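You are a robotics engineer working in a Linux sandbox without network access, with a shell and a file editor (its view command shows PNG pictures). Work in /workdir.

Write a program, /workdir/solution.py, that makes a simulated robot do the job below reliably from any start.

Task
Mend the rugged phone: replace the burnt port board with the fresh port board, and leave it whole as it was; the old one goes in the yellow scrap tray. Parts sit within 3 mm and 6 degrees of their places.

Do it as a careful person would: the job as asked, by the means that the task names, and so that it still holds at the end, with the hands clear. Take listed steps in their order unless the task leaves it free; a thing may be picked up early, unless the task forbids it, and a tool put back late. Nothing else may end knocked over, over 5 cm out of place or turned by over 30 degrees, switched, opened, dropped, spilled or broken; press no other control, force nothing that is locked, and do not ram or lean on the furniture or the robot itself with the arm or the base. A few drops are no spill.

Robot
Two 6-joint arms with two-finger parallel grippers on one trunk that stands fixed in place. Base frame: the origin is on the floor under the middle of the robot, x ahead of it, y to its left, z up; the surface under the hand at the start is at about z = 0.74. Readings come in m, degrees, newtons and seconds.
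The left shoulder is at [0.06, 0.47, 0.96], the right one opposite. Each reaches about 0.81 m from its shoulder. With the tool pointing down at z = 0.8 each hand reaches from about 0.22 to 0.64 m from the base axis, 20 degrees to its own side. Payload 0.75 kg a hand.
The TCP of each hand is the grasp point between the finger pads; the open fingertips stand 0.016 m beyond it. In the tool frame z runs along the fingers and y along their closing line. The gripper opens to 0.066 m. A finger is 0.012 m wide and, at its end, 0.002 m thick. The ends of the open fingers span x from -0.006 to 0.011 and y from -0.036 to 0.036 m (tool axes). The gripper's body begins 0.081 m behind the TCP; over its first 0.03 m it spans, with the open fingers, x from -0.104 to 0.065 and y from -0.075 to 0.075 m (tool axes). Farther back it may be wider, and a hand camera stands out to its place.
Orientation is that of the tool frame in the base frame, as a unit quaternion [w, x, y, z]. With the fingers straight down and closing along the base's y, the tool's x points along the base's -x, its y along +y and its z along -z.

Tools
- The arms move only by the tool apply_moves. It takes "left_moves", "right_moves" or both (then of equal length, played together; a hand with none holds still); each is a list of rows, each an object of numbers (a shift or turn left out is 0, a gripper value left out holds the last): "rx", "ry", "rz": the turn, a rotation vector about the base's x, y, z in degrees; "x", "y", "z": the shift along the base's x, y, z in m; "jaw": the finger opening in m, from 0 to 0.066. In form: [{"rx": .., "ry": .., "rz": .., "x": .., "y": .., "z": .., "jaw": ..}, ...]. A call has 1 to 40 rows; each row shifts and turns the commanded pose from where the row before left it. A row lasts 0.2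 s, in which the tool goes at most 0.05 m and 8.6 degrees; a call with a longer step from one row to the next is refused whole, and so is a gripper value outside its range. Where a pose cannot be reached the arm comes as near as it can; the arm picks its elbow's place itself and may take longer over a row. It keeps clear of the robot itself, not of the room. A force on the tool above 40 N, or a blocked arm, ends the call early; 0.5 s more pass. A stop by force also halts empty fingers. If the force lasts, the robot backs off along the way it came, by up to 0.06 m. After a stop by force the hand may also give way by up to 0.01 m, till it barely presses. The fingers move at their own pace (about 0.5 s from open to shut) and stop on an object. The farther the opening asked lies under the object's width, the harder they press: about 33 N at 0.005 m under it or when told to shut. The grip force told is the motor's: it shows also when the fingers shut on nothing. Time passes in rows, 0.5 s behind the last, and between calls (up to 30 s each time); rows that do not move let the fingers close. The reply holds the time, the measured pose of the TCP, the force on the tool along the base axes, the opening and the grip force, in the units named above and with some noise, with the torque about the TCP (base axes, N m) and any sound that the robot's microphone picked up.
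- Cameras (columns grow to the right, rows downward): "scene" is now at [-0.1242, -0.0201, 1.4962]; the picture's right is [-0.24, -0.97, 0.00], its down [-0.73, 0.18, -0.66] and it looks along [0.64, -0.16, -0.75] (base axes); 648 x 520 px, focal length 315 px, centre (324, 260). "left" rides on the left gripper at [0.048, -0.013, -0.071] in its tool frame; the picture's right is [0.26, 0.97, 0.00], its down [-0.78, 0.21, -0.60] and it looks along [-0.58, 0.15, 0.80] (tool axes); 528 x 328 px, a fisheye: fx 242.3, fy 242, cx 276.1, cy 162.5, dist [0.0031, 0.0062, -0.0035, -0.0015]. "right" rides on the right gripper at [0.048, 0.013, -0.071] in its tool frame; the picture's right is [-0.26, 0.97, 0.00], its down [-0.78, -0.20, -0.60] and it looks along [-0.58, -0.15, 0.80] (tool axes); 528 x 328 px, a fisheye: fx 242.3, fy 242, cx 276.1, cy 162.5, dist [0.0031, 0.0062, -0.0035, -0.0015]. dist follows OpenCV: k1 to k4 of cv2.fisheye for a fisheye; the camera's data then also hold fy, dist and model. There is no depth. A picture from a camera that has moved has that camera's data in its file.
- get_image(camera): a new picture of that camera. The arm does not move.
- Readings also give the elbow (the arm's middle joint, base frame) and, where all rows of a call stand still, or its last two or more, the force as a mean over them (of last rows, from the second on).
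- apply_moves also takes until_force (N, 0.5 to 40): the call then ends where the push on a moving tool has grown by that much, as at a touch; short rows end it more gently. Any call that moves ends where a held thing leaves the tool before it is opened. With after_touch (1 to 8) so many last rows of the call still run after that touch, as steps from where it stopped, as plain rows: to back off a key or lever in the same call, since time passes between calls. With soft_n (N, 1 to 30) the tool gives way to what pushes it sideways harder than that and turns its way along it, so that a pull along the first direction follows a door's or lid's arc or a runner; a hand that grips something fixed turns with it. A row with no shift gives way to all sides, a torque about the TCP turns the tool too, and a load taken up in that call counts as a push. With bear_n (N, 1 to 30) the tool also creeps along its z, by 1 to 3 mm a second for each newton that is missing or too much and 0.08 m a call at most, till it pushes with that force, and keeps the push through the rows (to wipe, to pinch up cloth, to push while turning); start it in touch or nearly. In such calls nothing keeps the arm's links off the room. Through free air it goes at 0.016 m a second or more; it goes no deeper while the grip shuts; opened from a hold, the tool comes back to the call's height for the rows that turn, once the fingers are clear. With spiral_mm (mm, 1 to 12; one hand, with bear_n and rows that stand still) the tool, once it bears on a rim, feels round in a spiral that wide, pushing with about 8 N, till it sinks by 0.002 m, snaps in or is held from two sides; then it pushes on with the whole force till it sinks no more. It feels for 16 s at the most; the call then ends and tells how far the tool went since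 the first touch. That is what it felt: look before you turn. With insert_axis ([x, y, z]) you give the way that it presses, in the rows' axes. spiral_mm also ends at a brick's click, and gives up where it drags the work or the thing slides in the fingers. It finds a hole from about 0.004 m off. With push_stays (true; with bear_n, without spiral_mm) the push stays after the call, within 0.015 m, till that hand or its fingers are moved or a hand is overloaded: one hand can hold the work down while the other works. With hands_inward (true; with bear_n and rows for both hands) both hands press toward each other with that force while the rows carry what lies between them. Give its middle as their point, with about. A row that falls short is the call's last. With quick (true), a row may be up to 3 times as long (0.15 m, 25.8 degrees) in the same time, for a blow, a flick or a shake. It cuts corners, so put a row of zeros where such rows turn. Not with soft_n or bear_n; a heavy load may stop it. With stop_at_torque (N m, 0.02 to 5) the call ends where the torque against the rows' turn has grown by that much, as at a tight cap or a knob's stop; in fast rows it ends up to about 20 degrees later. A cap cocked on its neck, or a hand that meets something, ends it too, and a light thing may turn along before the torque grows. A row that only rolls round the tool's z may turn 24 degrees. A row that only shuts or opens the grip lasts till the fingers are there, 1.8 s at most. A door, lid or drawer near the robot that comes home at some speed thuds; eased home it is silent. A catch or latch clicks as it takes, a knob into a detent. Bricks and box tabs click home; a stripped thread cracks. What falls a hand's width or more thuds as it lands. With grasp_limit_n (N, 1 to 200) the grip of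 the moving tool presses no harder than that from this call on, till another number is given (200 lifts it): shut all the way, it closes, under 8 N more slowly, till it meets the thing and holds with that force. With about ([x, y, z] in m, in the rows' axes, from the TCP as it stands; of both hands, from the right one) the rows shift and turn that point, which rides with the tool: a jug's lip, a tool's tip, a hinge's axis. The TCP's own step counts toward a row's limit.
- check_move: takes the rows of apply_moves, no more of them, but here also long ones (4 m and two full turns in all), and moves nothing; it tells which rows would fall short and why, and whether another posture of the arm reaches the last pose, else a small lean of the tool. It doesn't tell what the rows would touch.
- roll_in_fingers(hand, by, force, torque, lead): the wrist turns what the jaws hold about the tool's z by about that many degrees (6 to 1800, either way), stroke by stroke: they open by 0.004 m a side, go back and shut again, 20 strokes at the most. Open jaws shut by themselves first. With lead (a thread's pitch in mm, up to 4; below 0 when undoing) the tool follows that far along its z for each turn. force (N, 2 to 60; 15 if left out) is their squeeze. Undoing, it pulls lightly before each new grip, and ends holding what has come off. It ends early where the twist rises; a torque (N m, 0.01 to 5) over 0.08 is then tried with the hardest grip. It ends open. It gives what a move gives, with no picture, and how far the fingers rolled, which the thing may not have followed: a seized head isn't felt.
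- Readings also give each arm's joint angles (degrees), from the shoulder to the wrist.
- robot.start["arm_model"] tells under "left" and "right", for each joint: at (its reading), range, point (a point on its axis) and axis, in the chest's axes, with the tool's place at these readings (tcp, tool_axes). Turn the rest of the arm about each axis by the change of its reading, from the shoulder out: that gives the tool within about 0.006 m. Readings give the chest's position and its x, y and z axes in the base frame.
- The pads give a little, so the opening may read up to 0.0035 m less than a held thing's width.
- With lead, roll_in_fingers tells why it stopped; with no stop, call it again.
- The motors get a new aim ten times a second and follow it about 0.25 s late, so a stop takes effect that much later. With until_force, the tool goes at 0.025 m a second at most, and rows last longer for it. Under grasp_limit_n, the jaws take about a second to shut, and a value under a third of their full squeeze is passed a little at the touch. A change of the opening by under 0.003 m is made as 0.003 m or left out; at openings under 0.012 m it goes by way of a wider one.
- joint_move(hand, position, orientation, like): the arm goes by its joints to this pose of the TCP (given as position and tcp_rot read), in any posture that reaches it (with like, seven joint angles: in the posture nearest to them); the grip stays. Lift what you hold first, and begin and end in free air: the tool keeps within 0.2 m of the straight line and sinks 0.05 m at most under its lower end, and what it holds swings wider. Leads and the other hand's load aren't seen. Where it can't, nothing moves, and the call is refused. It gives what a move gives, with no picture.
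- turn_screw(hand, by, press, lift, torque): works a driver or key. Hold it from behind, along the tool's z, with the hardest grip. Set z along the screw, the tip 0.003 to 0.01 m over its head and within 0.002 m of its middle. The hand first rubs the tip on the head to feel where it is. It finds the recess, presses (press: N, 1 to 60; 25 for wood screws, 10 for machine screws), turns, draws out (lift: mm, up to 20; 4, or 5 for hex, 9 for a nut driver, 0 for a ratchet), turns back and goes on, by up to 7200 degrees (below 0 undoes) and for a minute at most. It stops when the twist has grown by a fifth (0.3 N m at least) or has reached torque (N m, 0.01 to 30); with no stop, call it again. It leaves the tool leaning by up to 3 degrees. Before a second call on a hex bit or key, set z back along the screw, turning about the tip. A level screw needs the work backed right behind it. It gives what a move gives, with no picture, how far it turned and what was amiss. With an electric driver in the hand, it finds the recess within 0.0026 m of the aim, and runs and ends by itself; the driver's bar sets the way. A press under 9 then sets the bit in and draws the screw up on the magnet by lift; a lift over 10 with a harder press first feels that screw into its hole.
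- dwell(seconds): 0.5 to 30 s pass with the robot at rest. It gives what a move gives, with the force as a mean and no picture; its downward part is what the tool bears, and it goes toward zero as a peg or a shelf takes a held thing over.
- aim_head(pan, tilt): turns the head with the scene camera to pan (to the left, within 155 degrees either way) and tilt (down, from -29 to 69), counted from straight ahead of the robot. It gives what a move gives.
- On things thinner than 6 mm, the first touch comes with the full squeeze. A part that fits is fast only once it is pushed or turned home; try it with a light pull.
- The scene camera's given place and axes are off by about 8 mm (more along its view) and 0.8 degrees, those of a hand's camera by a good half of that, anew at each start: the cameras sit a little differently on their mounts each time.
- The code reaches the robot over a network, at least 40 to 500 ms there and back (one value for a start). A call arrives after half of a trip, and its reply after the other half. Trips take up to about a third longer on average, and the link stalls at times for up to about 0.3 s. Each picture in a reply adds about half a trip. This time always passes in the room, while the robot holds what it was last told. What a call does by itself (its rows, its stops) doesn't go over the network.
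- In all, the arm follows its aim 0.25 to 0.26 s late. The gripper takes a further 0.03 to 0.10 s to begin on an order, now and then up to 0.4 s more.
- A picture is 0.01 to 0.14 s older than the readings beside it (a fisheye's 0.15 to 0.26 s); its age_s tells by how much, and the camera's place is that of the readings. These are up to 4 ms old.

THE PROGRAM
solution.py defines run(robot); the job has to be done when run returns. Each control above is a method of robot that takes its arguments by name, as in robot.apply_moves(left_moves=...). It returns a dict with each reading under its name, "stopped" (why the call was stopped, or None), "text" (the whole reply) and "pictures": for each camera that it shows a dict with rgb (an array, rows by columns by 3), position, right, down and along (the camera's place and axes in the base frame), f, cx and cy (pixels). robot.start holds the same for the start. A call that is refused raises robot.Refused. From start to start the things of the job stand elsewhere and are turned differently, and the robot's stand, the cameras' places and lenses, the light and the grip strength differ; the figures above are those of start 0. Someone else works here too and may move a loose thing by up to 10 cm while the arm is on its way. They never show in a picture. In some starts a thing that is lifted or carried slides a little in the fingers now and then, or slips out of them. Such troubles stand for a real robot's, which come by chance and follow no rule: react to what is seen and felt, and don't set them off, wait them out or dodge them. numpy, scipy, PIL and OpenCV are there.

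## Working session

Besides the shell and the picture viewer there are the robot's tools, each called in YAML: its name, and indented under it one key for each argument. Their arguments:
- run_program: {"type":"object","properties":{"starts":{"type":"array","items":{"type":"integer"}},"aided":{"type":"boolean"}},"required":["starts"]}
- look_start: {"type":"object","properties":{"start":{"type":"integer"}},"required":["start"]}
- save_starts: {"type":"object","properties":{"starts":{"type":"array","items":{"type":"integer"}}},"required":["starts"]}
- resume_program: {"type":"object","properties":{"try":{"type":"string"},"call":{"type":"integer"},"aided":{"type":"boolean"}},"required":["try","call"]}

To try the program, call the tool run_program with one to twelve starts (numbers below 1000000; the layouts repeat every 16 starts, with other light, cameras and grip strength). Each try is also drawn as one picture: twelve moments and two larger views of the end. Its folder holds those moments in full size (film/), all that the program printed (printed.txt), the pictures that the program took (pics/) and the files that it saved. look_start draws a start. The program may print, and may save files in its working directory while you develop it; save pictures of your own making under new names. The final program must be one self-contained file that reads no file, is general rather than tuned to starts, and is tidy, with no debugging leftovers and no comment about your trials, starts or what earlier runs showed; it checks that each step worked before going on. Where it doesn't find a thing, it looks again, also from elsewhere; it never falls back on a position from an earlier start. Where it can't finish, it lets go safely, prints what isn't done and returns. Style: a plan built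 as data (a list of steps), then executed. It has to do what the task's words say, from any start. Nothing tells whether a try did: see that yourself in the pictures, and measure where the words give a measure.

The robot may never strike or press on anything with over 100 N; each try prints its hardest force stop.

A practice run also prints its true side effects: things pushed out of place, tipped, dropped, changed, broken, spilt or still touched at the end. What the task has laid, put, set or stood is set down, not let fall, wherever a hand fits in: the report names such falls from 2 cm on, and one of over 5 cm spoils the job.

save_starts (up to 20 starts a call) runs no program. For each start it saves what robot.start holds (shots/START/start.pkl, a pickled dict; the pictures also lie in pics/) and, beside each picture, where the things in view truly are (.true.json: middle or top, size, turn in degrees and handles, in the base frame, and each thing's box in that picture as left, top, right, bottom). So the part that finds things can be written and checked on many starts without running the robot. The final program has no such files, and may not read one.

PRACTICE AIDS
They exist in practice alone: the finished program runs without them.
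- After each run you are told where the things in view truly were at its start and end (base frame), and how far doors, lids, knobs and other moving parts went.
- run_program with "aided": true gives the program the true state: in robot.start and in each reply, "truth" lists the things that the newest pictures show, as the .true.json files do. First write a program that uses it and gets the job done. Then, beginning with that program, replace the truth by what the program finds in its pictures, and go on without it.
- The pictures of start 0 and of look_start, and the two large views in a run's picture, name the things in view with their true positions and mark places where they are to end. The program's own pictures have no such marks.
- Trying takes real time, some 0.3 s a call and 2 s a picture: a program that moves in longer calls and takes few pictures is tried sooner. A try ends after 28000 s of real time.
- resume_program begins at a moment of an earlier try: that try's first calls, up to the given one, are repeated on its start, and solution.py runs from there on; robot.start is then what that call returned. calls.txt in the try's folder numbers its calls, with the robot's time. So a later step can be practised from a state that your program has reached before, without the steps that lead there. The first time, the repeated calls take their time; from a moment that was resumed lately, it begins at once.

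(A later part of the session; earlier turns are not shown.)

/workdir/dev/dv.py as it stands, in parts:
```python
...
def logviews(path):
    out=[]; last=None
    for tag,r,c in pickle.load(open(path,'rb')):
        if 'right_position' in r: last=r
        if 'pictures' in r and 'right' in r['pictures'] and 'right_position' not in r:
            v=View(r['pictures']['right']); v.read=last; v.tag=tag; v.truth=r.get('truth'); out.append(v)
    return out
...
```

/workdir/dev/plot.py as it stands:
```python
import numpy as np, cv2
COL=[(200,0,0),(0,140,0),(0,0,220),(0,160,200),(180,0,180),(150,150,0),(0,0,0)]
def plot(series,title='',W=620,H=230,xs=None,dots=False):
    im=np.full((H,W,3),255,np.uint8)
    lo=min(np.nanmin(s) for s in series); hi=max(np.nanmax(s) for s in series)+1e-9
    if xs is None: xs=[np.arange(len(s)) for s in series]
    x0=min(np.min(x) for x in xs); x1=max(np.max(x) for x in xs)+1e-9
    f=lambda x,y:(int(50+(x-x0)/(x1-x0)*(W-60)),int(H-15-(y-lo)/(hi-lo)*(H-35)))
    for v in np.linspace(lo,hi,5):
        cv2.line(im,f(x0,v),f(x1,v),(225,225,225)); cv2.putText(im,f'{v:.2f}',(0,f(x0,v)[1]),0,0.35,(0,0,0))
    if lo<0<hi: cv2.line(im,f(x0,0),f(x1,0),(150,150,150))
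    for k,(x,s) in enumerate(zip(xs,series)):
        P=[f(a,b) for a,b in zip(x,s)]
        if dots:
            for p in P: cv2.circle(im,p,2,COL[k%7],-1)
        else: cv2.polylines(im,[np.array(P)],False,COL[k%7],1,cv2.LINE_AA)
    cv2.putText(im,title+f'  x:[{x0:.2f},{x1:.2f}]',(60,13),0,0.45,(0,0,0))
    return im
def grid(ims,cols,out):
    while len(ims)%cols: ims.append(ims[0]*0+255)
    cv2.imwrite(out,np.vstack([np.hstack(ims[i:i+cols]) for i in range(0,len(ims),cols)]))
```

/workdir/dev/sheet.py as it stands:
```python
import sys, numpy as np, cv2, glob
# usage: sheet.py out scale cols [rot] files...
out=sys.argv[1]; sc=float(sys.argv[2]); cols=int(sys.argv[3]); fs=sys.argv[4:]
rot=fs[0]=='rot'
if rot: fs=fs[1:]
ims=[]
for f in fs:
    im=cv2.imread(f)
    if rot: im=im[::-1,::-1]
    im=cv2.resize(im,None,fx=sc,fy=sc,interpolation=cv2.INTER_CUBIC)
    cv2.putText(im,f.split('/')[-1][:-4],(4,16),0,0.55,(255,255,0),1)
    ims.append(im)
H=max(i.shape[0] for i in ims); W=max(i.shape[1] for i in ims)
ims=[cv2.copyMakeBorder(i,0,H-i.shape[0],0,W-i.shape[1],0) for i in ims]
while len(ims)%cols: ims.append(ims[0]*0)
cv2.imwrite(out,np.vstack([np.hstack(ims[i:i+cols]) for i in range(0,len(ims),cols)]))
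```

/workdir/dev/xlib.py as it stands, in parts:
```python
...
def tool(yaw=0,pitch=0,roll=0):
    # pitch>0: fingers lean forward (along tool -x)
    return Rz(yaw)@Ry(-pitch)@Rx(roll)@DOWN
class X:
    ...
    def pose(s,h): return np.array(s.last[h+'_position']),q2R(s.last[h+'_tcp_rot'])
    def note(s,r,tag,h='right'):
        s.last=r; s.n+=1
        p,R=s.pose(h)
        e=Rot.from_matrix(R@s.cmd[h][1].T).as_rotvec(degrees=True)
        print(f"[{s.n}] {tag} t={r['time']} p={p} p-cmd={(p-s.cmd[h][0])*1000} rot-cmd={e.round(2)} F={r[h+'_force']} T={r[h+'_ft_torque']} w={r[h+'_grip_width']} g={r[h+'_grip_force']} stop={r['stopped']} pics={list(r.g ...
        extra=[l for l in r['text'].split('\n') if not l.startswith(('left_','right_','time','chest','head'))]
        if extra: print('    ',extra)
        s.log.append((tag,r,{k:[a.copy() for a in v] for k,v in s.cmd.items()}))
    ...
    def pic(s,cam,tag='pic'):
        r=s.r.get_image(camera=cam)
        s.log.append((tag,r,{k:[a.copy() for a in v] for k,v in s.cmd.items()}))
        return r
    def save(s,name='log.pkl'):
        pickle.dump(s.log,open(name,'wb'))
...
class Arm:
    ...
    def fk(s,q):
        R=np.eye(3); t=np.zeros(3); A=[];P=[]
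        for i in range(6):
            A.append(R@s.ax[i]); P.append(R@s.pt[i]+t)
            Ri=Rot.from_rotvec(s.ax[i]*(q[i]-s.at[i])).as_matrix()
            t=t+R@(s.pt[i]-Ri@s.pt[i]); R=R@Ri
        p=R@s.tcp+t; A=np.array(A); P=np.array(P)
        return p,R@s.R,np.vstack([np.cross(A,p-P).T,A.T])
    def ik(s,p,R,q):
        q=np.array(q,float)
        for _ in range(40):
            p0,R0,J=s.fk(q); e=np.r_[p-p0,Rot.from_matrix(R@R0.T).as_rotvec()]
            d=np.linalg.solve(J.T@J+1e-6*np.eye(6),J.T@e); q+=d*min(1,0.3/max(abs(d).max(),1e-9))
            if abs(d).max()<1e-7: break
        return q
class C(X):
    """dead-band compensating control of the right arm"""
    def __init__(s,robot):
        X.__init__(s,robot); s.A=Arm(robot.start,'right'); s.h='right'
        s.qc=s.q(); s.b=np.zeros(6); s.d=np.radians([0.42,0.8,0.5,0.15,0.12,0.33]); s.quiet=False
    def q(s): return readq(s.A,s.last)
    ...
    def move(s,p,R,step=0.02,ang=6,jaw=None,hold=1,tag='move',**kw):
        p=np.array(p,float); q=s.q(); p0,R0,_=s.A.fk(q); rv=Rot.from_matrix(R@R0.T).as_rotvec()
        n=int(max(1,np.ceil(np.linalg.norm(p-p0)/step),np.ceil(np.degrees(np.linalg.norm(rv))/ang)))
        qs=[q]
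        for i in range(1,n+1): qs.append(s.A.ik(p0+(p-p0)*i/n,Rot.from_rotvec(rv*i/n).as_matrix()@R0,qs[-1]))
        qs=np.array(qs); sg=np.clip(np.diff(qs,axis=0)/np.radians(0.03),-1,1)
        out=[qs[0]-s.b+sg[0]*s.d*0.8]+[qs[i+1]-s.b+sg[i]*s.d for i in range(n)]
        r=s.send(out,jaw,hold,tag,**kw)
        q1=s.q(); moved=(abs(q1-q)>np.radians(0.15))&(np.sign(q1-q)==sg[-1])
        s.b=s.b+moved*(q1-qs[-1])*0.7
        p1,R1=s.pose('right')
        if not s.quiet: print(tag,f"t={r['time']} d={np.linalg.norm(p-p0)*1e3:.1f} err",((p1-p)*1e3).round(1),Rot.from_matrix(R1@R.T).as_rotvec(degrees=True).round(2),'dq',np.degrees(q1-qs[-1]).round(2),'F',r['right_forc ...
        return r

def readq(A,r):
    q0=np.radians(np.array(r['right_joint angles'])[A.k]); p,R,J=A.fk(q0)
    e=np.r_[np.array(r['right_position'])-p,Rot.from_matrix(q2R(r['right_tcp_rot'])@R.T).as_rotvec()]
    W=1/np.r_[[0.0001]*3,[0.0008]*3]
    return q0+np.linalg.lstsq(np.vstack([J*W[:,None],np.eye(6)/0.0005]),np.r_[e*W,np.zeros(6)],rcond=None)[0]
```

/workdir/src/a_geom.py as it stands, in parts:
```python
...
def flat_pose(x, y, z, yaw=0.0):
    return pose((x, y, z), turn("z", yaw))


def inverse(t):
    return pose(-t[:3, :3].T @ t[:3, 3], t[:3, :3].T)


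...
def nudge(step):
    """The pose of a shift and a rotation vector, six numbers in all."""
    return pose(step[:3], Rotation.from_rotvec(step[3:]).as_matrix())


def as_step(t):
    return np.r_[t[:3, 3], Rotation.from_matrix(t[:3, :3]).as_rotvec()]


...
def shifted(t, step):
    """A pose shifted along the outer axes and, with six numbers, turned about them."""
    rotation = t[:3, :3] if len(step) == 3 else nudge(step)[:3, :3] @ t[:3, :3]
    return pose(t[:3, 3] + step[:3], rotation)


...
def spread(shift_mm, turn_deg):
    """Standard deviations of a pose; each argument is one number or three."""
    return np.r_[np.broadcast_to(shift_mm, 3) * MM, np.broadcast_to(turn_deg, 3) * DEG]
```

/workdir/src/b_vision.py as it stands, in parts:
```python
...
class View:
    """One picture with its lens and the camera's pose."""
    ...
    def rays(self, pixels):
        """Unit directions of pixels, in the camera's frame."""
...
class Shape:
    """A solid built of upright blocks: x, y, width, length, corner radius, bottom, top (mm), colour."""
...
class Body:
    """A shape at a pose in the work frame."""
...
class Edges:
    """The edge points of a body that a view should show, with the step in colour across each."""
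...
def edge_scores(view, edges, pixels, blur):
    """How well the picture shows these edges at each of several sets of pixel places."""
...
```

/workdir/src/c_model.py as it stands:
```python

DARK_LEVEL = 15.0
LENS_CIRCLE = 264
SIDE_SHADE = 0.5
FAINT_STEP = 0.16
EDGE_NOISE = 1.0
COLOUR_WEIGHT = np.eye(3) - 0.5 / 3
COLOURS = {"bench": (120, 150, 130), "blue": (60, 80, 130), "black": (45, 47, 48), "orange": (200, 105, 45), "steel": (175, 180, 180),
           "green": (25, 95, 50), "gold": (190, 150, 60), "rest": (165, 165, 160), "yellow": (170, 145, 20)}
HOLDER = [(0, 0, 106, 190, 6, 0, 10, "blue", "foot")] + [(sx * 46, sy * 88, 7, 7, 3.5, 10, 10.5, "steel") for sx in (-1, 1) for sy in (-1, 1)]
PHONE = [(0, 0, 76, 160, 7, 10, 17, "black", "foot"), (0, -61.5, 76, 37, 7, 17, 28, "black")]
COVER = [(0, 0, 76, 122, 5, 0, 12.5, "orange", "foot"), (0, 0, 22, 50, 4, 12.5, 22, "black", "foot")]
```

View /tmp/a.png

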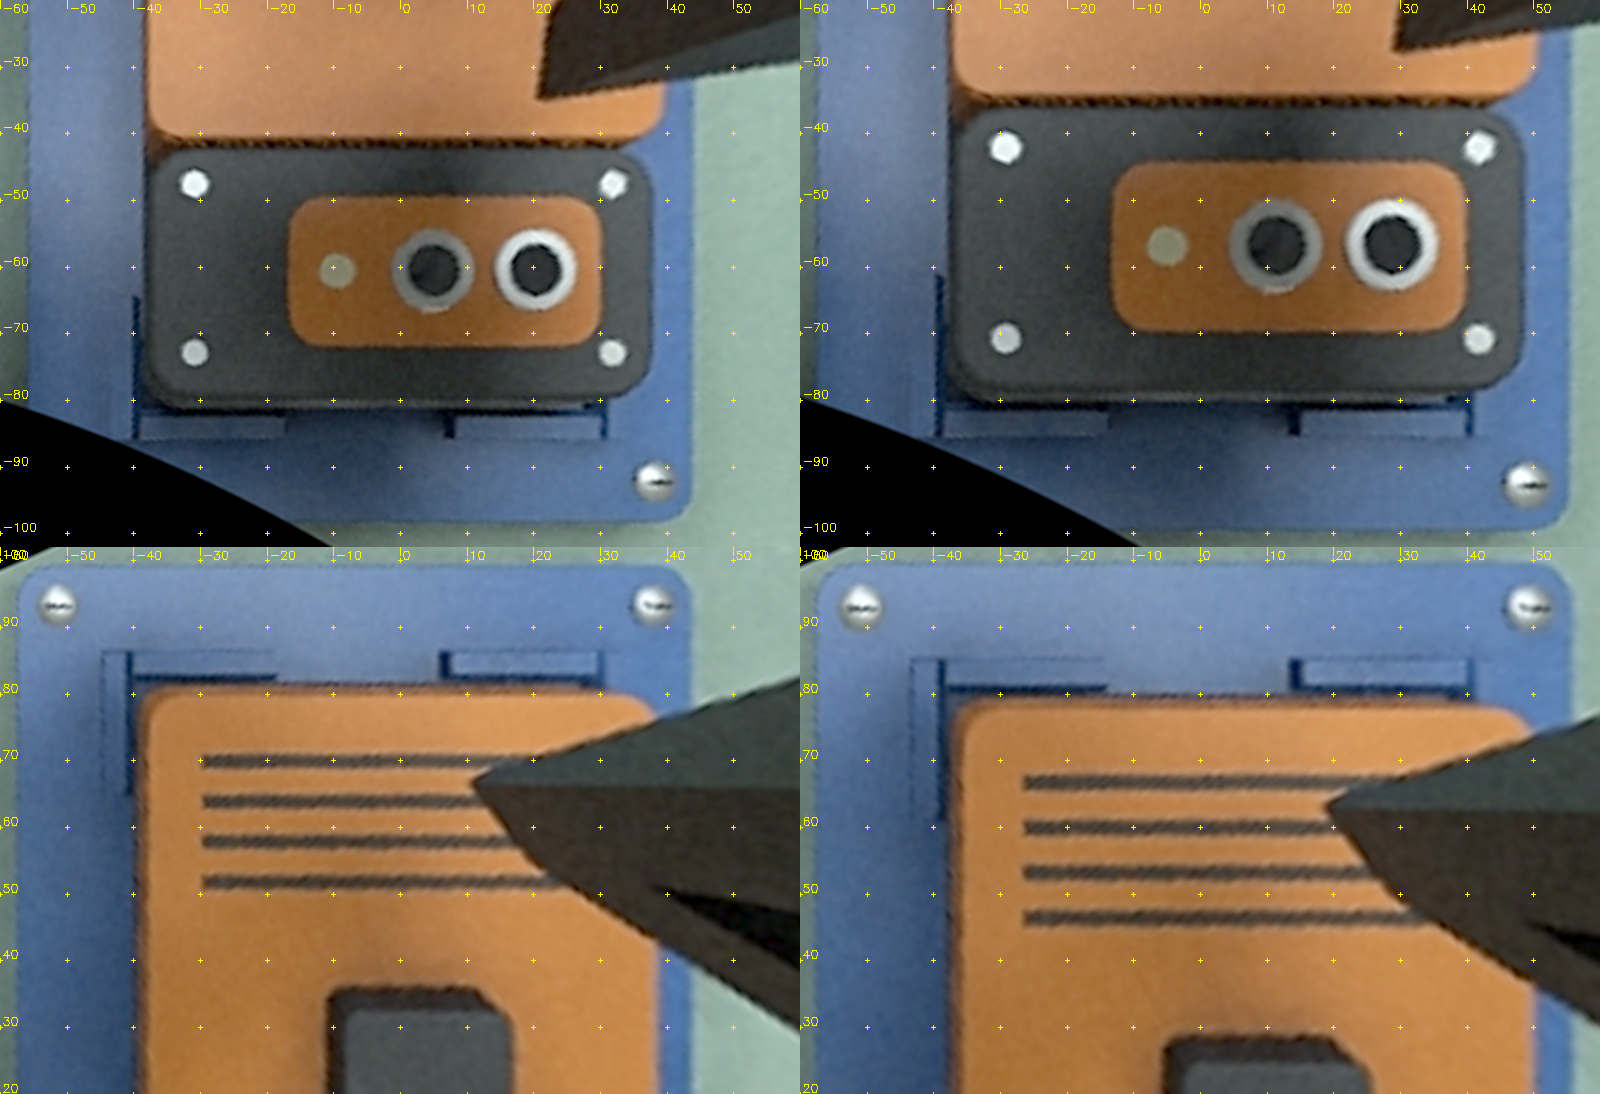

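```bash
cd /workdir; cat > /tmp/an.py <<'EOF'
exec(open('/workdir/dev/dv.py').read())
from xlib import Arm,readq,q2R
V=logviews('/workdir/runs/005_start0/log.pkl')[:7]+logviews('/workdir/runs/003_start0/log.pkl')[10:12]
PS=pickle.load(open('/tmp/poses2.pkl','rb'))
A=Arm(pickle.load(open('/workdir/shots/0/start.pkl','rb')),'right')
Q=[readq(A,v.read) for v in V]
for v,q in zip(V,Q):
    p,R,_=A.fk(q); M=inverse(pose(p,R))@v.told; print(np.degrees(q),as_step(M)*[1e3,1e3,1e3,57.3,57.3,57.3])
def res(x):
    out=[]
    for q,T in zip(Q,PS):
        p,R,_=A.fk(q+x[:6]); out.append(gap(T,pose(p,R)@M@nudge(x[6:12]))/spread(0.5,0.2))
    return np.r_[np.concatenate(out),x[:6]/np.radians(4),x[6:]/spread(4,0.4)]
s=least_squares(res,np.zeros(12)); print(np.degrees(s.x[:6]),s.x[6:9]*1e3,np.degrees(s.x[9:])); print(s.fun[:-12].reshape(-1,6)*[.5,.5,.5,.2,.2,.2])
EOF
python3 /tmp/an.py
```

```text
[ 33.5077  39.8177  73.8589   0.0833  65.95   -56.6165] [ 48.0454  12.7837 -70.3553 -25.7516 -33.3042 100.797 ]
[ 39.3997  45.1975  58.9688 -11.7717  85.8837 -48.6049] [ 47.8531  12.5816 -70.4656 -25.7053 -33.3025 100.7054]
[37.7902 37.0229 78.5319 -0.2215 63.4048 -7.0242] [ 48.2359  12.8022 -70.5456 -25.7276 -33.3279 100.7972]
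[42.2019 41.6842 71.7774 -1.1386 66.6893 42.7767] [ 47.9964  12.797  -70.3641 -25.6846 -33.302  100.7704]
[ 48.106   33.6228  88.1377 -16.1728  48.5218  57.0227] [ 48.3609  12.5946 -70.4721 -25.6716 -33.3284 100.7791]
[43.3154 51.4119 51.9009 -1.2029 78.0838 88.4858] [ 48.2508  12.7752 -70.8146 -25.6745 -33.2839 100.7689]
[ 44.1587  71.9706  16.5902  -7.2933 100.4086 132.793 ] [ 48.227   12.4025 -69.3758 -25.6429 -33.5658 100.6665]
[ 34.8126  68.0635  18.7012  13.9386 112.6374  38.6818] [ 46.981   12.7341 -68.6948 -25.4348 -33.305  100.7521]
[ 34.5145  42.0742  74.1663   2.5231  64.9793 -56.8926] [ 48.0536  12.6871 -70.5415 -25.7411 -33.3887 100.8105]
[ 0.0588 -2.2498  2.723   1.4055 -2.8316  5.5373] [-0.2261 -2.871   2.0279] [-0.3466  0.1555  0.1872]
[[ 0.1953 -1.4446 -1.8363 -0.161  -0.15    0.0172]
 [-1.0147  0.9435 -1.3785 -0.6429 -0.0182 -0.2473]
 [ 0.408   0.39    0.0767 -0.3888  0.2717 -0.022 ]
 [ 0.0389  0.7814 -0.9221 -0.198   0.266   0.0316]
 [-1.0641  2.4448 -0.327  -0.2011  0.0283 -0.0511]
 [-0.8876  0.351  -2.5482 -0.2879  0.0049 -0.1372]
 [-3.245  -2.5222  0.6315  0.4882 -0.4409 -0.4546]
 [ 3.5826 -0.3315  6.6976  0.9024 -2.2193  0.5405]
 [ 0.2531 -1.4876 -1.4583 -0.2357 -0.1632 -0.1059]]
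```

```bash
cd /workdir; python3 - <<'EOF'
s=open('src/c_model.py').read()
s=s[:s.index('HOLDER =')]+'''HOLDER = [(0, 0, 116, 200, 6.5, 0, 10, "blue", "foot")] + [(sx * 51, sy * 93, 6, 6, 3, 10, 10.5, "steel") for sx in (-1, 1) for sy in (-1, 1)]
PHONE = [(0, 0, 76, 160, 7, 10, 17, "black", "foot"), (0, -61.3, 76, 37.5, 8, 17, 27.8, "black"), (6.7, -60.7, 47, 22.5, 6, 27.8, 28.3, "orange")]
COVER = [(0, 0, 76, 122, 6, 0, 13.5, "orange", "foot"), (0, -7.8, 23, 51, 3.3, 13.5, 22.3, "black", "foot")]
'''
open('src/c_model.py','w').write(s)
s=open('dev/xlib.py').read()
s=s.replace("s.b=s.b+moved*(q1-qs[-1])*0.7","s.b=s.b+moved*(q1-qs[-1])*0.3")
s=s.replace("s.d=np.radians([0.42,0.8,0.5,0.15,0.12,0.33])","s.d=np.radians([0.3,0.75,0.25,0.15,0.05,0.25])")
s=s.replace("        qs=np.array(qs); sg=","        assert max(q[1] for q in qs)<np.radians(67.5) and min(q[2] for q in qs)>np.radians(25),('reach',np.degrees(qs))\n        qs=np.array(qs); sg=")
open('dev/xlib.py','w').write(s)
EOF
cat > dev/xv.py <<'EOF'
def snap(view,bodies,rng=40,blur=2.5):
    sh=np.stack(np.meshgrid(np.arange(-rng,rng+1,2),np.arange(-rng,rng+1,2)),-1).reshape(-1,1,2)
    sc=0;px=[]
    for b in bodies:
        e=Edges(view,b,bodies); sc=sc+edge_scores(view,e,e.pixels+sh,blur); px.append(e.pixels)
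    m=np.vstack(px).mean(0); a,b=view.rays(m+sh[sc.argmax(),0]),view.rays(m)
    view.pose=view.pose@nudge(np.r_[0,0,0,np.cross(a,b)])
class V(C):
    def __init__(s,robot):
        C.__init__(s,robot); s.corr=np.array([-6e-3,3e-3,2e-3,2.5*DEG,-1.1*DEG,-6*DEG])
        s.M=nudge(np.array([48.1,12.75,-70.5,-25.7,-33.3,100.78])/[1e3,1e3,1e3,57.3,57.3,57.3])@nudge(np.r_[-0.2e-3,-2.9e-3,2e-3,0,0,0])
        s.corr=gap(shifted(pose(*s.pose('right'))@s.M,s.corr)@inverse(s.M),pose(*s.pose('right')))
    def true(s): return shifted(pose(*s.pose('right')),s.corr)
    def look(s,B,tag='pic'):
        v=View(s.pic('right',tag)['pictures']['right']); v.pose=s.true()@s.M
        snap(v,B,30); q=fit(v,B,{v:spread(10,3)},(10,6,4,2))
        s.corr=gap(v.pose@inverse(s.M),pose(*s.pose('right'))); T=s.true()
        print(tag,'true',(T[:3,3]*1e3).round(1),'corr',(s.corr/spread(1,1)).round(1),[(round(float(a),2),n) for a,n in q.values()])
        return v
    def to(s,p,R,**kw):
        T=shifted(pose(p,R),-s.corr); return s.move(T[:3,3],T[:3,:3],**kw)
    def jaw(s,w,**kw):
        s.note(s.r.apply_moves(right_moves=[{'jaw':w},{'x':0.0},{'x':0.0}],**kw),'jaw')
EOF
cat > dev/e6.py <<'EOF'
def run(robot):
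    x=V(robot); x.quiet=True
    W=flat_pose(0.5,-0.135,0.74)
    B=[Body(Shape(HOLDER),W),Body(Shape(PHONE),W),Body(Shape(COVER),W@flat_pose(0,0.019,0.017))]
    x.to([0.52,-0.25,0.88],tool(40,0),step=0.03)
    x.to([0.555,-0.275,0.79],tool(40,0),step=0.03)
    for w in (0.066,0.05,0.035,0.02,0.0):
        x.jaw(w); x.pic('right','finger')
    x.jaw(0.045)
    x.to([0.53,-0.25,0.84],tool(60,0))
    R=tool(90,0)
    x.to([0.5,-0.15,0.84],R); x.look(B); x.quiet=False
    x.to([0.5,-0.124,0.81],R); x.look(B)
    for i in range(3):
        x.to([0.5,-0.124,0.789],R); x.look(B)
    x.jaw(0.0); x.look(B)
    for dz in (0.004,0.010,0.02):
        x.to([0.5,-0.124,0.789+dz],R); x.pic('right','lift'); print(x.last['text'].split('\n')[-3:])
    x.to([0.5,-0.124,0.84],R); x.pic('right','lift'); x.pic('scene','lift')
    x.save()
EOF
cat dev/xlib.py src/{a_geom,c_model,b_vision}.py dev/xv.py dev/e6.py > solution.py
```

```text
(no output)
```

run_program:
  starts: [0]
  aided: true

```text
start 0: the program ran to its end; ended at 29 s after 35 calls; force stops 0; side effects: rugged phone was pushed out of place; rugged cover is still touched; picture: runs/008_start0/film.png
truly, at the start (base frame, m): fresh port board middle [0.36, -0.071, 0.756], turned -150.0 degrees; orange back cover middle [0.5, -0.116, 0.768], turned 180.0 degrees; yellow scrap tray top [0.35, -0.205, 0.744], turned -180.0 degrees; leaflet middle [0.529, -0.468, 0.873], turned 174.0 degrees; yellow scrap tray middle [0.35, -0.205, 0.752], turned -180.0 degrees; rugged phone middle [0.5, -0.135, 0.759], turned 180.0 degrees; board rest middle [0.36, -0.071, 0.746], turned -150.0 degrees
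truly, at the end (base frame, m): fresh port board middle [0.36, -0.071, 0.756], turned -150.0 degrees; orange back cover middle [0.496, -0.118, 0.803], turned -180.0 degrees; yellow scrap tray top [0.35, -0.205, 0.744], turned -180.0 degrees; rugged phone middle [0.496, -0.137, 0.794], turned -180.0 degrees; board rest middle [0.36, -0.071, 0.746], turned -150.0 degrees; yellow scrap tray middle [0.35, -0.205, 0.752], turned -180.0 degrees; yellow plug middle [0.822, -0.133, 0.745], turned -180.0 degrees; leaflet middle [0.529, -0.468, 0.873], turned 174.0 degrees; yellow lead middle [0.85, -0.042, 0.743]; yellow plug middle [0.878, -0.133, 0.745], turned 180.0 degrees; blue plug middle [0.922, -0.129, 0.744], turned -180.0 degrees
[-0.07, -0.09, 0.01] w=0.0449 g=0.0 stop=None pics=[]
     ["right joints allow a turn about the tool's z of: [200.0, -150.0]"]
pic true [ 503.  -147.2  839.7] corr [-2.8  2.8  6.   2.6 -1.  -5.9] [(0.71, 208), (0.99, 115), (0.89, 280)]
move t=18.2 d=37.8 err [-1.2  0.8 -3. ] [ 0.36  0.91 -0.09] dq [-0.15  0.71 -0.79  0.84  0.63 -0.29] F [-1.1, -2.2, 1.2] w 0.0449
pic true [ 498.7 -123.3  807.4] corr [-2.9  2.7  6.4  2.3 -0.4 -6.1] [(0.61, 181), (0.67, 45), (0.76, 286)]
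move t=19.5 d=18.4 err [-0.5  1.8  3.4] [ 0.84  0.79 -0.33] dq [-0.2  -0.01 -0.67  1.12  0.78 -0.24] F [1.5, 0.7, 12.3] w 0.0444
pic true [ 499.1 -122.2  792.4] corr [-3.3  2.7  6.4  2.7 -1.1 -6. ] [(0.57, 173), (0.63, 35), (0.63, 281)]
move t=20.9 d=3.9 err [-0.7  2.1  3.7] [ 0.83  0.47 -0.39] dq [-0.13 -0.28 -0.2   0.99  0.32 -0.09] F [-8.3, -7.3, 6.6] w 0.0445
pic true [ 499.2 -122.1  792.5] corr [-3.4  2.5  6.2  2.9 -1.2 -6. ] [(0.56, 175), (0.59, 37), (0.63, 281)]
move t=22.2 d=4.0 err [-0.5  2.1  3.6] [ 0.72  0.75 -0.49] dq [-0.15  0.04 -0.8   1.03  0.84  0.08] F [-9.9, -8.0, 7.0] w 0.0443
pic true [ 499.6 -121.9  792.6] corr [-3.3  2.5  6.2  2.7 -1.1 -6. ] [(0.57, 175), (0.71, 38), (0.61, 281)]
[7] jaw t=23.7 p=[ 0.5033 -0.1241  0.7864] p-cmd=[ 0.764  -2.3967  4.7803] rot-cmd=[ 0.37  1.19 -0.21] F=[-0.8, -1.7, 9.3] T=[-0.13, -0.03, 0.0] w=0.0229 g=33.0 stop=None pics=[]
     ["right joints allow a turn about the tool's z of: [230.0, -110.0]"]
pic true [ 499.4 -121.5  792.5] corr [-3.9  2.6  6.1  2.8 -1.6 -6.2] [(0.52, 175), (0.74, 35), (0.51, 279)]
move t=25.0 d=2.7 err [-0.8  2.4 -0.3] [ 0.64  0.38 -0.17] dq [-0.01  0.11 -0.16  0.73 -0.11  0.  ] F [5.4, 5.8, -2.3] w 0.0229
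['chest position: [-0.0001, 0.0001, 0.96]', 'chest axes: [[1.0, 0.0, 0.0], [0.0, 1.0, 0.0], [0.0, 0.0, 1.0]]', 'head pan, tilt: [-13.7, 48.6]']
move t=26.3 d=6.8 err [-1.2  1.8 -6.4] [ 0.79  0.55 -0.18] dq [-0.1   0.63  0.02  0.93 -0.63 -0.09] F [4.7, 4.9, -6.3] w 0.0229
['chest position: [0.0, 0.0001, 0.96]', 'chest axes: [[1.0, 0.0, -0.0001], [0.0, 1.0, 0.0], [0.0001, 0.0, 1.0]]', 'head pan, tilt: [-13.7, 48.6]']
move t=27.5 d=16.6 err [-2.8 -0.4 -8.8] [-0.33  1.71 -0.35] dq [-0.13  1.52 -1.2   0.8   1.13  0.05] F [0.7, -0.4, -6.6] w 0.0229
['chest position: [-0.0001, 0.0001, 0.96]', 'chest axes: [[1.0, 0.0, 0.0], [0.0, 1.0, 0.0], [0.0, 0.0, 1.0]]', 'head pan, tilt: [-13.7, 48.6]']
move t=29.1 d=40.0 err [ -4.5  -0.1 -13. ] [ 0.08  1.65 -0.36] dq [-0.11  1.04  0.55  1.09 -0.35  0.06] F [3.1, 2.5, -5.7] w 0.0228
```

```bash
cd /workdir; P=runs/008_start0/pics; ls $P/*.png | tr '\n' ' '; python3 dev/sheet.py /tmp/a.png 1.2 3 rot $(ls $P/*_right.png | sed -n '2,7p;11,12p;16p')
```

```text
runs/008_start0/pics/000_left.png runs/008_start0/pics/000_right.png runs/008_start0/pics/000_scene.png runs/008_start0/pics/005_right.png runs/008_start0/pics/007_right.png runs/008_start0/pics/009_right.png runs/008_start0/pics/011_right.png runs/008_start0/pics/014_right.png runs/008_start0/pics/019_right.png runs/008_start0/pics/021_right.png runs/008_start0/pics/023_right.png runs/008_start0/pics/025_right.png runs/008_start0/pics/028_right.png runs/008_start0/pics/030_right.png runs/008_start0/pics/032_right.png runs/008_start0/pics/034_right.png runs/008_start0/pics/037_right.png runs/008_start0/pics/039_right.png runs/008_start0/pics/040_scene.png 
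```

View /tmp/a.png

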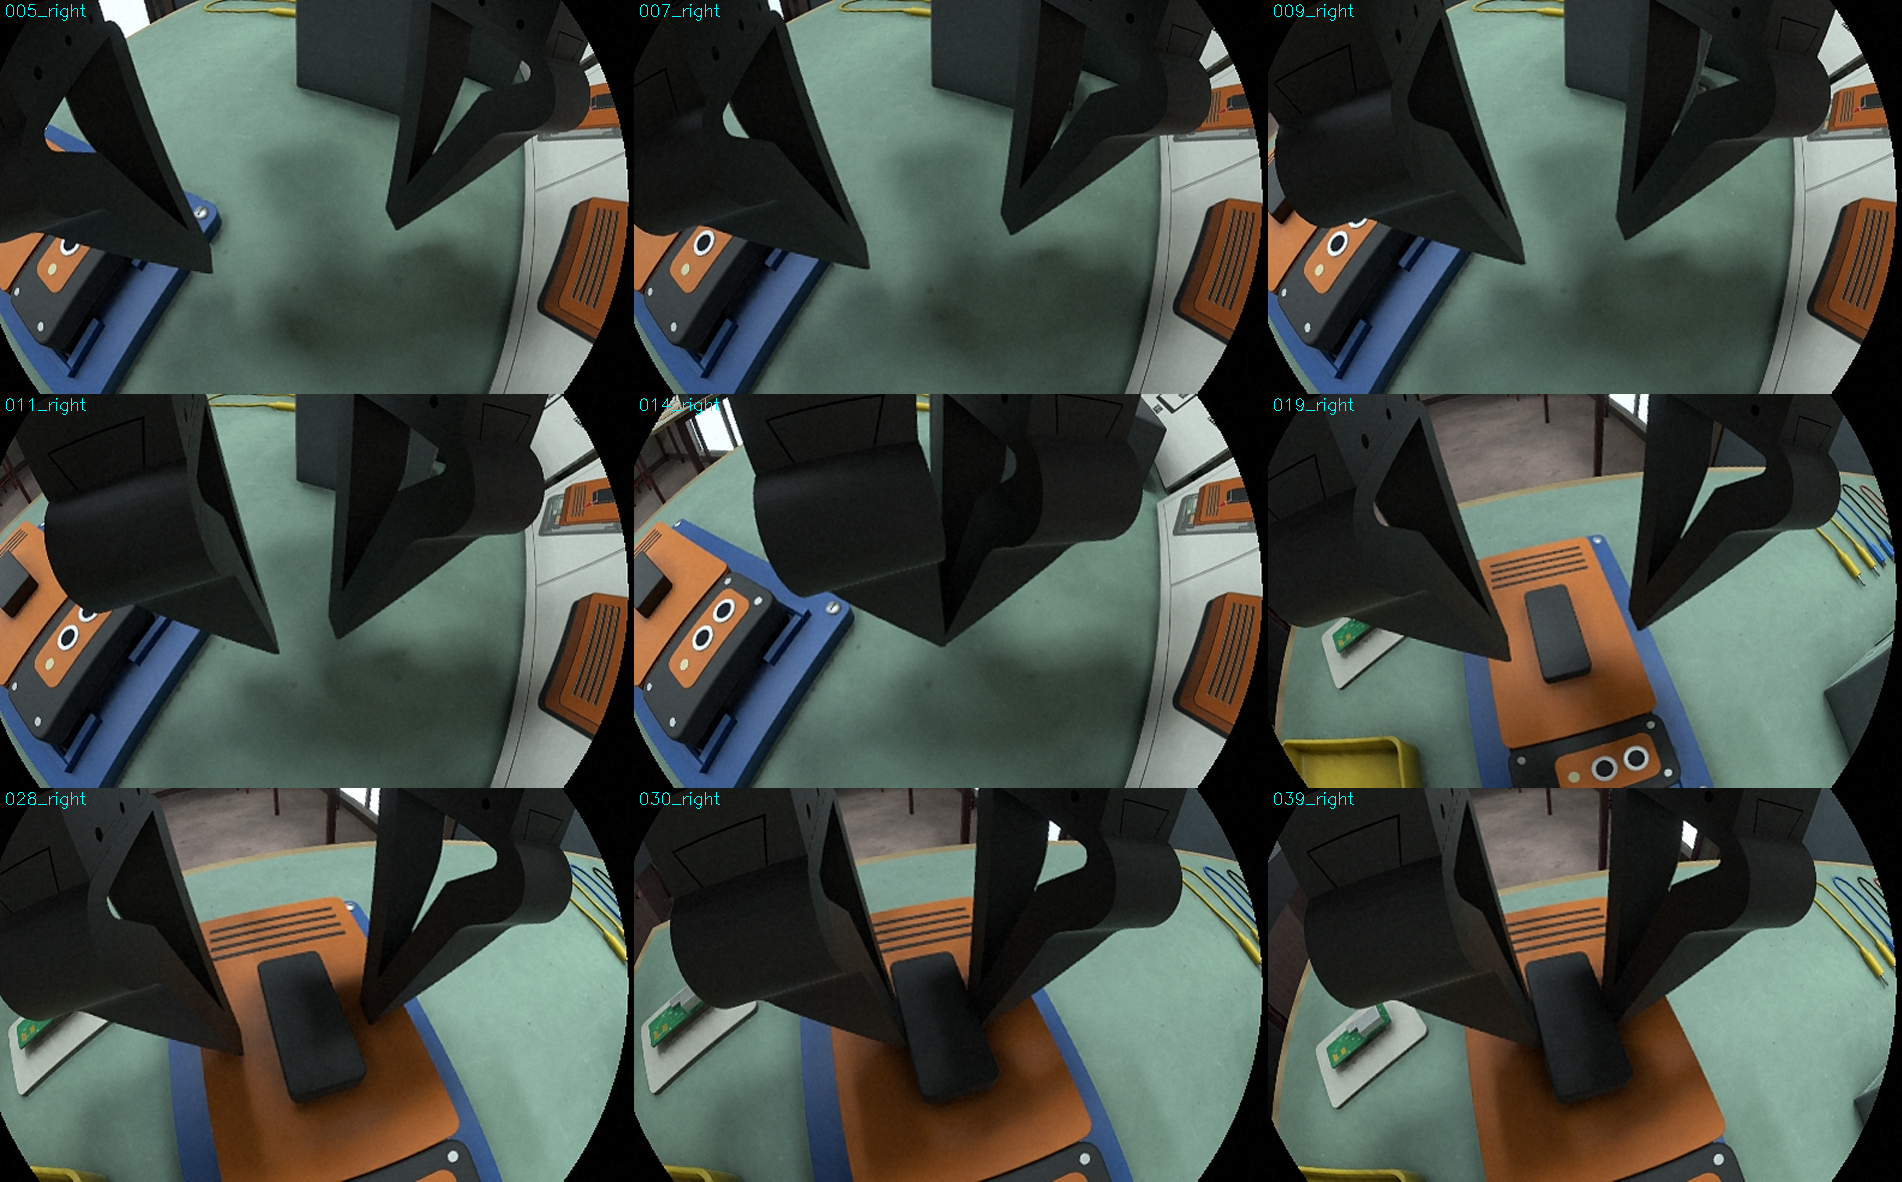

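```bash
cd /workdir; tail -16 runs/008_start0/calls.txt | tr '\n' ';'; echo; python3 - <<'EOF'
import sys; sys.path.insert(0,'/workdir/dev')
from xlib import *
st=pickle.load(open('/workdir/shots/0/start.pkl','rb')); A=Arm(st,'left')
def ok(tip,slope):
    az=np.degrees(np.arctan2(tip[1]-0.47,tip[0]-0.06)); R=tool(az,90-slope); p=np.array(tip)-R[:,2]*0.016
    q=A.ik(p,R,np.radians([-az,60,40,0,30,0])); e=np.linalg.norm(A.fk(q)[0]-p)
    return e<1e-4 and q[1]<np.radians(69) and q[2]>np.radians(10),np.degrees(q).round(0)
for ph in [(0.5,-0.135),(0.5,-0.185),(0.55,-0.185)]:
    for name,o in [('end face',(-0.008,0.08,0.753)),('side face',(-0.038,0.055,0.753)),('handle',(0,0.03,0.772)),('island',(-0.033,-0.047,0.768))]:
        tip=(ph[0]+o[0],ph[1]+o[1],o[2]); print(ph,name,[s for s in range(10,90,5) if ok(tip,s)[0]])
EOF
```

```text
20 19.6 s get_image;21 20.9 s apply_moves;22 20.9 s get_image;23 22.2 s apply_moves;24 22.2 s get_image;25 23.7 s apply_moves;26 23.8 s get_image;27 25.0 s apply_moves;28 25.1 s get_image;29 26.3 s apply_moves;30 26.3 s get_image;31 27.5 s apply_moves;32 27.6 s get_image;33 29.1 s apply_moves;34 29.2 s get_image;35 29.3 s get_image;
(0.5, -0.135) end face [10, 15, 20, 25, 30, 35, 40, 45, 50, 55, 60, 65]
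(0.5, -0.135) side face [10, 15, 20, 25, 30, 35, 40, 45, 50, 55, 60, 65]
(0.5, -0.135) handle [10, 15, 20, 25, 30, 35, 40, 45, 50]
(0.5, -0.135) island []
(0.5, -0.185) end face [15, 20, 25, 30, 35, 40, 45, 50]
(0.5, -0.185) side face [15, 20, 25, 30, 35, 40, 45, 50]
(0.5, -0.185) handle []
(0.5, -0.185) island []
(0.55, -0.185) end face []
(0.55, -0.185) side face []
(0.55, -0.185) handle []
(0.55, -0.185) island []
```

```bash
cd /workdir; cat > dev/e7.py <<'EOF'
def run(robot):
    print(list(robot.start))
    if 'arm_model' not in robot.start: robot.start['arm_model']=pickle.load(open('/workdir/shots/0/start.pkl','rb'))['arm_model']
    x=V(robot)
    def tr(r): return [(t['name'][:6],t['centre'],t['yaw'],t['tilt']) for t in r['truth'] if t['name'] in('rugged phone','orange back cover')]
    def step(tag,rows,**kw):
        r=robot.apply_moves(right_moves=rows+[{'x':0.0}]*2,**kw); x.last=r
        print(tag,r['right_position'],r['right_force'],r['right_ft_torque'],r['right_grip_width'],r['stopped'],tr(r),[l for l in r['text'].split('\n') if not l.startswith(('left','right','time','chest','head'))])
    for i in range(4): step('+y',[{'y':0.005}]*2)
    x.pic('right')
    step('back',[{'y':-0.01}]*4)
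    for i in range(4): step('twist',[{'rz':2}]*2)
    x.pic('right')
    for i in range(6): step('up',[{'z':0.005}]*2)
    x.pic('right')
    x.save()
EOF
cat dev/xlib.py src/{a_geom,c_model,b_vision}.py dev/xv.py dev/e7.py > solution.py
```

```text
(no output)
```

resume_program:
  try: "runs/008_start0"
  call: 26
  aided: true

```text
start 0: the program ran to its end; ended at 44 s after 18 calls; force stops 1, the hardest at 40 N; side effects: rugged cover is still touched; picture: runs/009_start0/film.png
truly, at the start (base frame, m): fresh port board middle [0.36, -0.071, 0.756], turned -150.0 degrees; orange back cover middle [0.5, -0.116, 0.768], turned 180.0 degrees; yellow scrap tray top [0.35, -0.205, 0.744], turned -180.0 degrees; leaflet middle [0.529, -0.468, 0.873], turned 174.0 degrees; yellow scrap tray middle [0.35, -0.205, 0.752], turned -180.0 degrees; rugged phone middle [0.5, -0.135, 0.759], turned 180.0 degrees; board rest middle [0.36, -0.071, 0.746], turned -150.0 degrees
truly, at the end (base frame, m): fresh port board middle [0.36, -0.071, 0.756], turned -150.0 degrees; speaker module middle [0.484, -0.073, 0.762], turned -180.0 degrees; large battery middle [0.5, -0.117, 0.762], turned 180.0 degrees; orange back cover middle [0.497, -0.142, 0.818], turned -167.0 degrees; burnt port board middle [0.5, -0.073, 0.761], turned -180.0 degrees; yellow scrap tray top [0.35, -0.205, 0.744], turned -180.0 degrees; rugged phone middle [0.5, -0.135, 0.759], turned -180.0 degrees; yellow scrap tray middle [0.35, -0.205, 0.752], turned -180.0 degrees; board rest middle [0.36, -0.071, 0.746], turned -150.0 degrees; leaflet middle [0.529, -0.468, 0.873], turned 174.0 degrees; yellow plug middle [0.822, -0.133, 0.745], turned -180.0 degrees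; yellow lead middle [0.85, -0.042, 0.743]; yellow plug middle [0.878, -0.133, 0.745], turned 180.0 degrees; blue plug middle [0.922, -0.129, 0.744], turned -180.0 degrees
 0.77], 180.0, 1), ('rugged', [0.501, -0.135, 0.761], 180.0, 1)] ['stops so far: 1, the hardest at 40 N']
back [0.5012, -0.1254, 0.7884] [21.2, 22.5, -5.8] [-0.02, -0.22, -0.16] 0.0229 None [('orange', [0.499, -0.116, 0.77], -180.0, 1), ('rugged', [0.499, -0.136, 0.761], -180.0, 1)] ['stops so far: 1, the hardest at 40 N']
twist [0.5007, -0.1264, 0.7889] [10.6, 15.8, -5.7] [0.29, -0.59, -0.63] 0.0233 None [('orange', [0.499, -0.117, 0.771], -180.0, 2), ('rugged', [0.499, -0.136, 0.761], -180.0, 1)] ['heard: pop', 'stops so far: 1, the hardest at 40 N']
twist [0.5005, -0.1272, 0.7891] [14.2, 19.1, -4.5] [0.2, -0.22, -0.64] 0.0242 None [('orange', [0.499, -0.117, 0.771], -180.0, 2), ('rugged', [0.499, -0.136, 0.761], -180.0, 2)] ['stops so far: 1, the hardest at 40 N']
twist [0.4998, -0.1283, 0.7893] [15.8, 20.3, -4.6] [0.14, -0.04, -0.78] 0.0252 None [('orange', [0.499, -0.117, 0.771], -180.0, 2), ('rugged', [0.499, -0.136, 0.762], -180.0, 2)] ['stops so far: 1, the hardest at 40 N']
twist [0.4996, -0.129, 0.7892] [15.4, 18.7, -3.8] [0.2, -0.07, -0.87] 0.0264 None [('orange', [0.499, -0.117, 0.771], -180.0, 2), ('rugged', [0.499, -0.136, 0.762], -180.0, 2)] ['stops so far: 1, the hardest at 40 N']
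up [0.4938, -0.1274, 0.7968] [2.0, 10.4, -1.2] [0.39, -0.27, -0.24] 0.0253 None [('orange', [0.491, -0.115, 0.779], -175.0, 5), ('rugged', [0.5, -0.136, 0.761], -180.0, 1)] ['stops so far: 1, the hardest at 40 N']
up [0.4913, -0.1279, 0.8011] [2.4, 10.9, -5.2] [0.54, -0.27, -0.4] 0.0245 None [('orange', [0.487, -0.115, 0.784], -172.0, 9), ('rugged', [0.5, -0.136, 0.761], -180.0, 1)] ['stops so far: 1, the hardest at 40 N']
up [0.4911, -0.1306, 0.8085] [1.5, 9.6, -3.8] [0.51, -0.13, -0.47] 0.0243 None [('orange', [0.487, -0.118, 0.792], -171.0, 14), ('rugged', [0.5, -0.135, 0.761], -180.0, 1)] ['stops so far: 1, the hardest at 40 N']
up [0.5036, -0.1533, 0.8182] [6.0, 4.2, -2.9] [0.06, -0.01, -0.06] 0.0229 None [('orange', [0.498, -0.141, 0.801], -167.0, 17), ('rugged', [0.5, -0.135, 0.759], -180.0, 0)] ['stops so far: 1, the hardest at 40 N']
up [0.5016, -0.1551, 0.8254] [1.8, 1.1, -3.5] [0.03, -0.05, -0.09] 0.0229 None [('orange', [0.496, -0.143, 0.809], -167.0, 16), ('rugged', [0.5, -0.135, 0.759], -180.0, 0)] ['stops so far: 1, the hardest at 40 N']
up [0.5022, -0.1542, 0.8344] [-0.1, 0.2, -3.9] [0.06, -0.03, -0.02] 0.0229 None [('orange', [0.497, -0.142, 0.818], -167.0, 16), ('rugged', [0.5, -0.135, 0.759], -180.0, 0)] ['stops so far: 1, the hardest at 40 N']
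```

```bash
cd /workdir; head -8 runs/009_start0/printed.txt | cut -c1-330; python3 - <<'EOF'
import pickle
L=pickle.load(open('/workdir/runs/009_start0/log.pkl','rb'))
for t in L[-1][1]['truth']: print(t)
EOF
P=runs/009_start0/pics; python3 dev/sheet.py /tmp/a.png 1.8 2 rot $(ls $P/*_right.png | tail -1) runs/009_start0/film/11*.png
```

```text
['stopped', 'text', 'time', 'left_position', 'left_tcp_rot', 'left_force', 'left_ft_torque', 'left_grip_width', 'left_grip_force', 'left_joint angles', 'left_elbow', 'right_position', 'right_tcp_rot', 'right_force', 'right_ft_torque', 'right_grip_width', 'right_grip_force', 'right_joint angles', 'right_elbow', 'chest position', 
+y [0.5038, -0.1236, 0.7866] [-14.5, -14.4, 11.6] [0.19, -0.28, 0.3] 0.0229 None [('orange', [0.5, -0.115, 0.768], 180.0, 0), ('rugged', [0.5, -0.135, 0.76], 180.0, 0)] []
+y [0.5047, -0.1232, 0.7864] [-24.1, -24.1, 17.2] [0.27, -0.37, 0.51] 0.0229 None [('orange', [0.501, -0.115, 0.768], 180.0, 0), ('rugged', [0.5, -0.135, 0.76], 180.0, 0)] []
+y [0.5043, -0.1233, 0.7868] [4.0, 5.2, 4.3] [-0.22, -0.18, 0.01] 0.023 stopped in row 2 (right hand): the force on the tool passed its limit at 40 N (the readings are from after the stop); the commanded pose is now the measured one [('orange', [0.501, -0.115, 0.769], 180.0, 1), ('rugged', [0.5, -0.135, 0.76], 180.0, 1)] ['stops
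+y [0.505, -0.1226, 0.7881] [-14.3, -14.6, 3.9] [0.25, -0.18, 0.29] 0.023 None [('orange', [0.501, -0.115, 0.77], 180.0, 1), ('rugged', [0.501, -0.135, 0.761], 180.0, 1)] ['stops so far: 1, the hardest at 40 N']
back [0.5012, -0.1254, 0.7884] [21.2, 22.5, -5.8] [-0.02, -0.22, -0.16] 0.0229 None [('orange', [0.499, -0.116, 0.77], -180.0, 1), ('rugged', [0.499, -0.136, 0.761], -180.0, 1)] ['stops so far: 1, the hardest at 40 N']
twist [0.5007, -0.1264, 0.7889] [10.6, 15.8, -5.7] [0.29, -0.59, -0.63] 0.0233 None [('orange', [0.499, -0.117, 0.771], -180.0, 2), ('rugged', [0.499, -0.136, 0.761], -180.0, 1)] ['heard: pop', 'stops so far: 1, the hardest at 40 N']
twist [0.5005, -0.1272, 0.7891] [14.2, 19.1, -4.5] [0.2, -0.22, -0.64] 0.0242 None [('orange', [0.499, -0.117, 0.771], -180.0, 2), ('rugged', [0.499, -0.136, 0.761], -180.0, 2)] ['stops so far: 1, the hardest at 40 N']
{'name': 'fresh port board', 'centre': [0.36, -0.071, 0.756], 'size': [0.056, 0.02, 0.008], 'yaw': -150.0, 'tilt': 0, 'foot_top_z': [0.752, 0.76]}
{'name': 'orange back cover', 'centre': [0.497, -0.142, 0.818], 'size': [0.076, 0.122, 0.022], 'yaw': -167.0, 'tilt': 16, 'foot_top_z': [0.788, 0.847]}
{'name': 'yellow scrap tray', 'top': [0.35, -0.205, 0.744], 'size': [0.1, 0.08], 'yaw': -180.0}
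{'name': 'rugged phone', 'centre': [0.5, -0.135, 0.759], 'size': [0.076, 0.16, 0.019], 'yaw': -180.0, 'tilt': 0, 'foot_top_z': [0.75, 0.769]}
{'name': 'yellow scrap tray', 'centre': [0.35, -0.205, 0.752], 'size': [0.11, 0.09, 0.025], 'yaw': -180.0, 'tilt': 0, 'foot_top_z': [0.74, 0.765]}
{'name': 'board rest', 'centre': [0.36, -0.071, 0.746], 'size': [0.09, 0.06, 0.012], 'yaw': -150.0, 'tilt': 0, 'foot_top_z': [0.74, 0.752]}
{'name': 'leaflet', 'centre': [0.529, -0.468, 0.873], 'size': [0.42, 0.193, 0.265], 'yaw': 174.0, 'tilt': 0, 'foot_top_z': [0.74, 1.005]}
{'name': 'yellow plug', 'centre': [0.822, -0.133, 0.745], 'size': [0.011, 0.011, 0.052], 'yaw': -180.0, 'tilt': 90, 'foot_top_z': [0.74, 0.751]}
{'name': 'yellow lead', 'centre': [0.85, -0.042, 0.743], 'corners': [[0.826, 0.001, 0.742], [0.822, -0.109, 0.745], [0.878, -0.109, 0.745], [0.871, 0.005, 0.742]], 'top_z': 0.746}
{'name': 'yellow plug', 'centre': [0.878, -0.133, 0.745], 'size': [0.011, 0.011, 0.052], 'yaw': 180.0, 'tilt': 90, 'foot_top_z': [0.74, 0.751]}
{'name': 'blue plug', 'centre': [0.922, -0.129, 0.744], 'size': [0.014, 0.009, 0.044], 'yaw': -180.0, 'tilt': 90, 'foot_top_z': [0.74, 0.749]}
```

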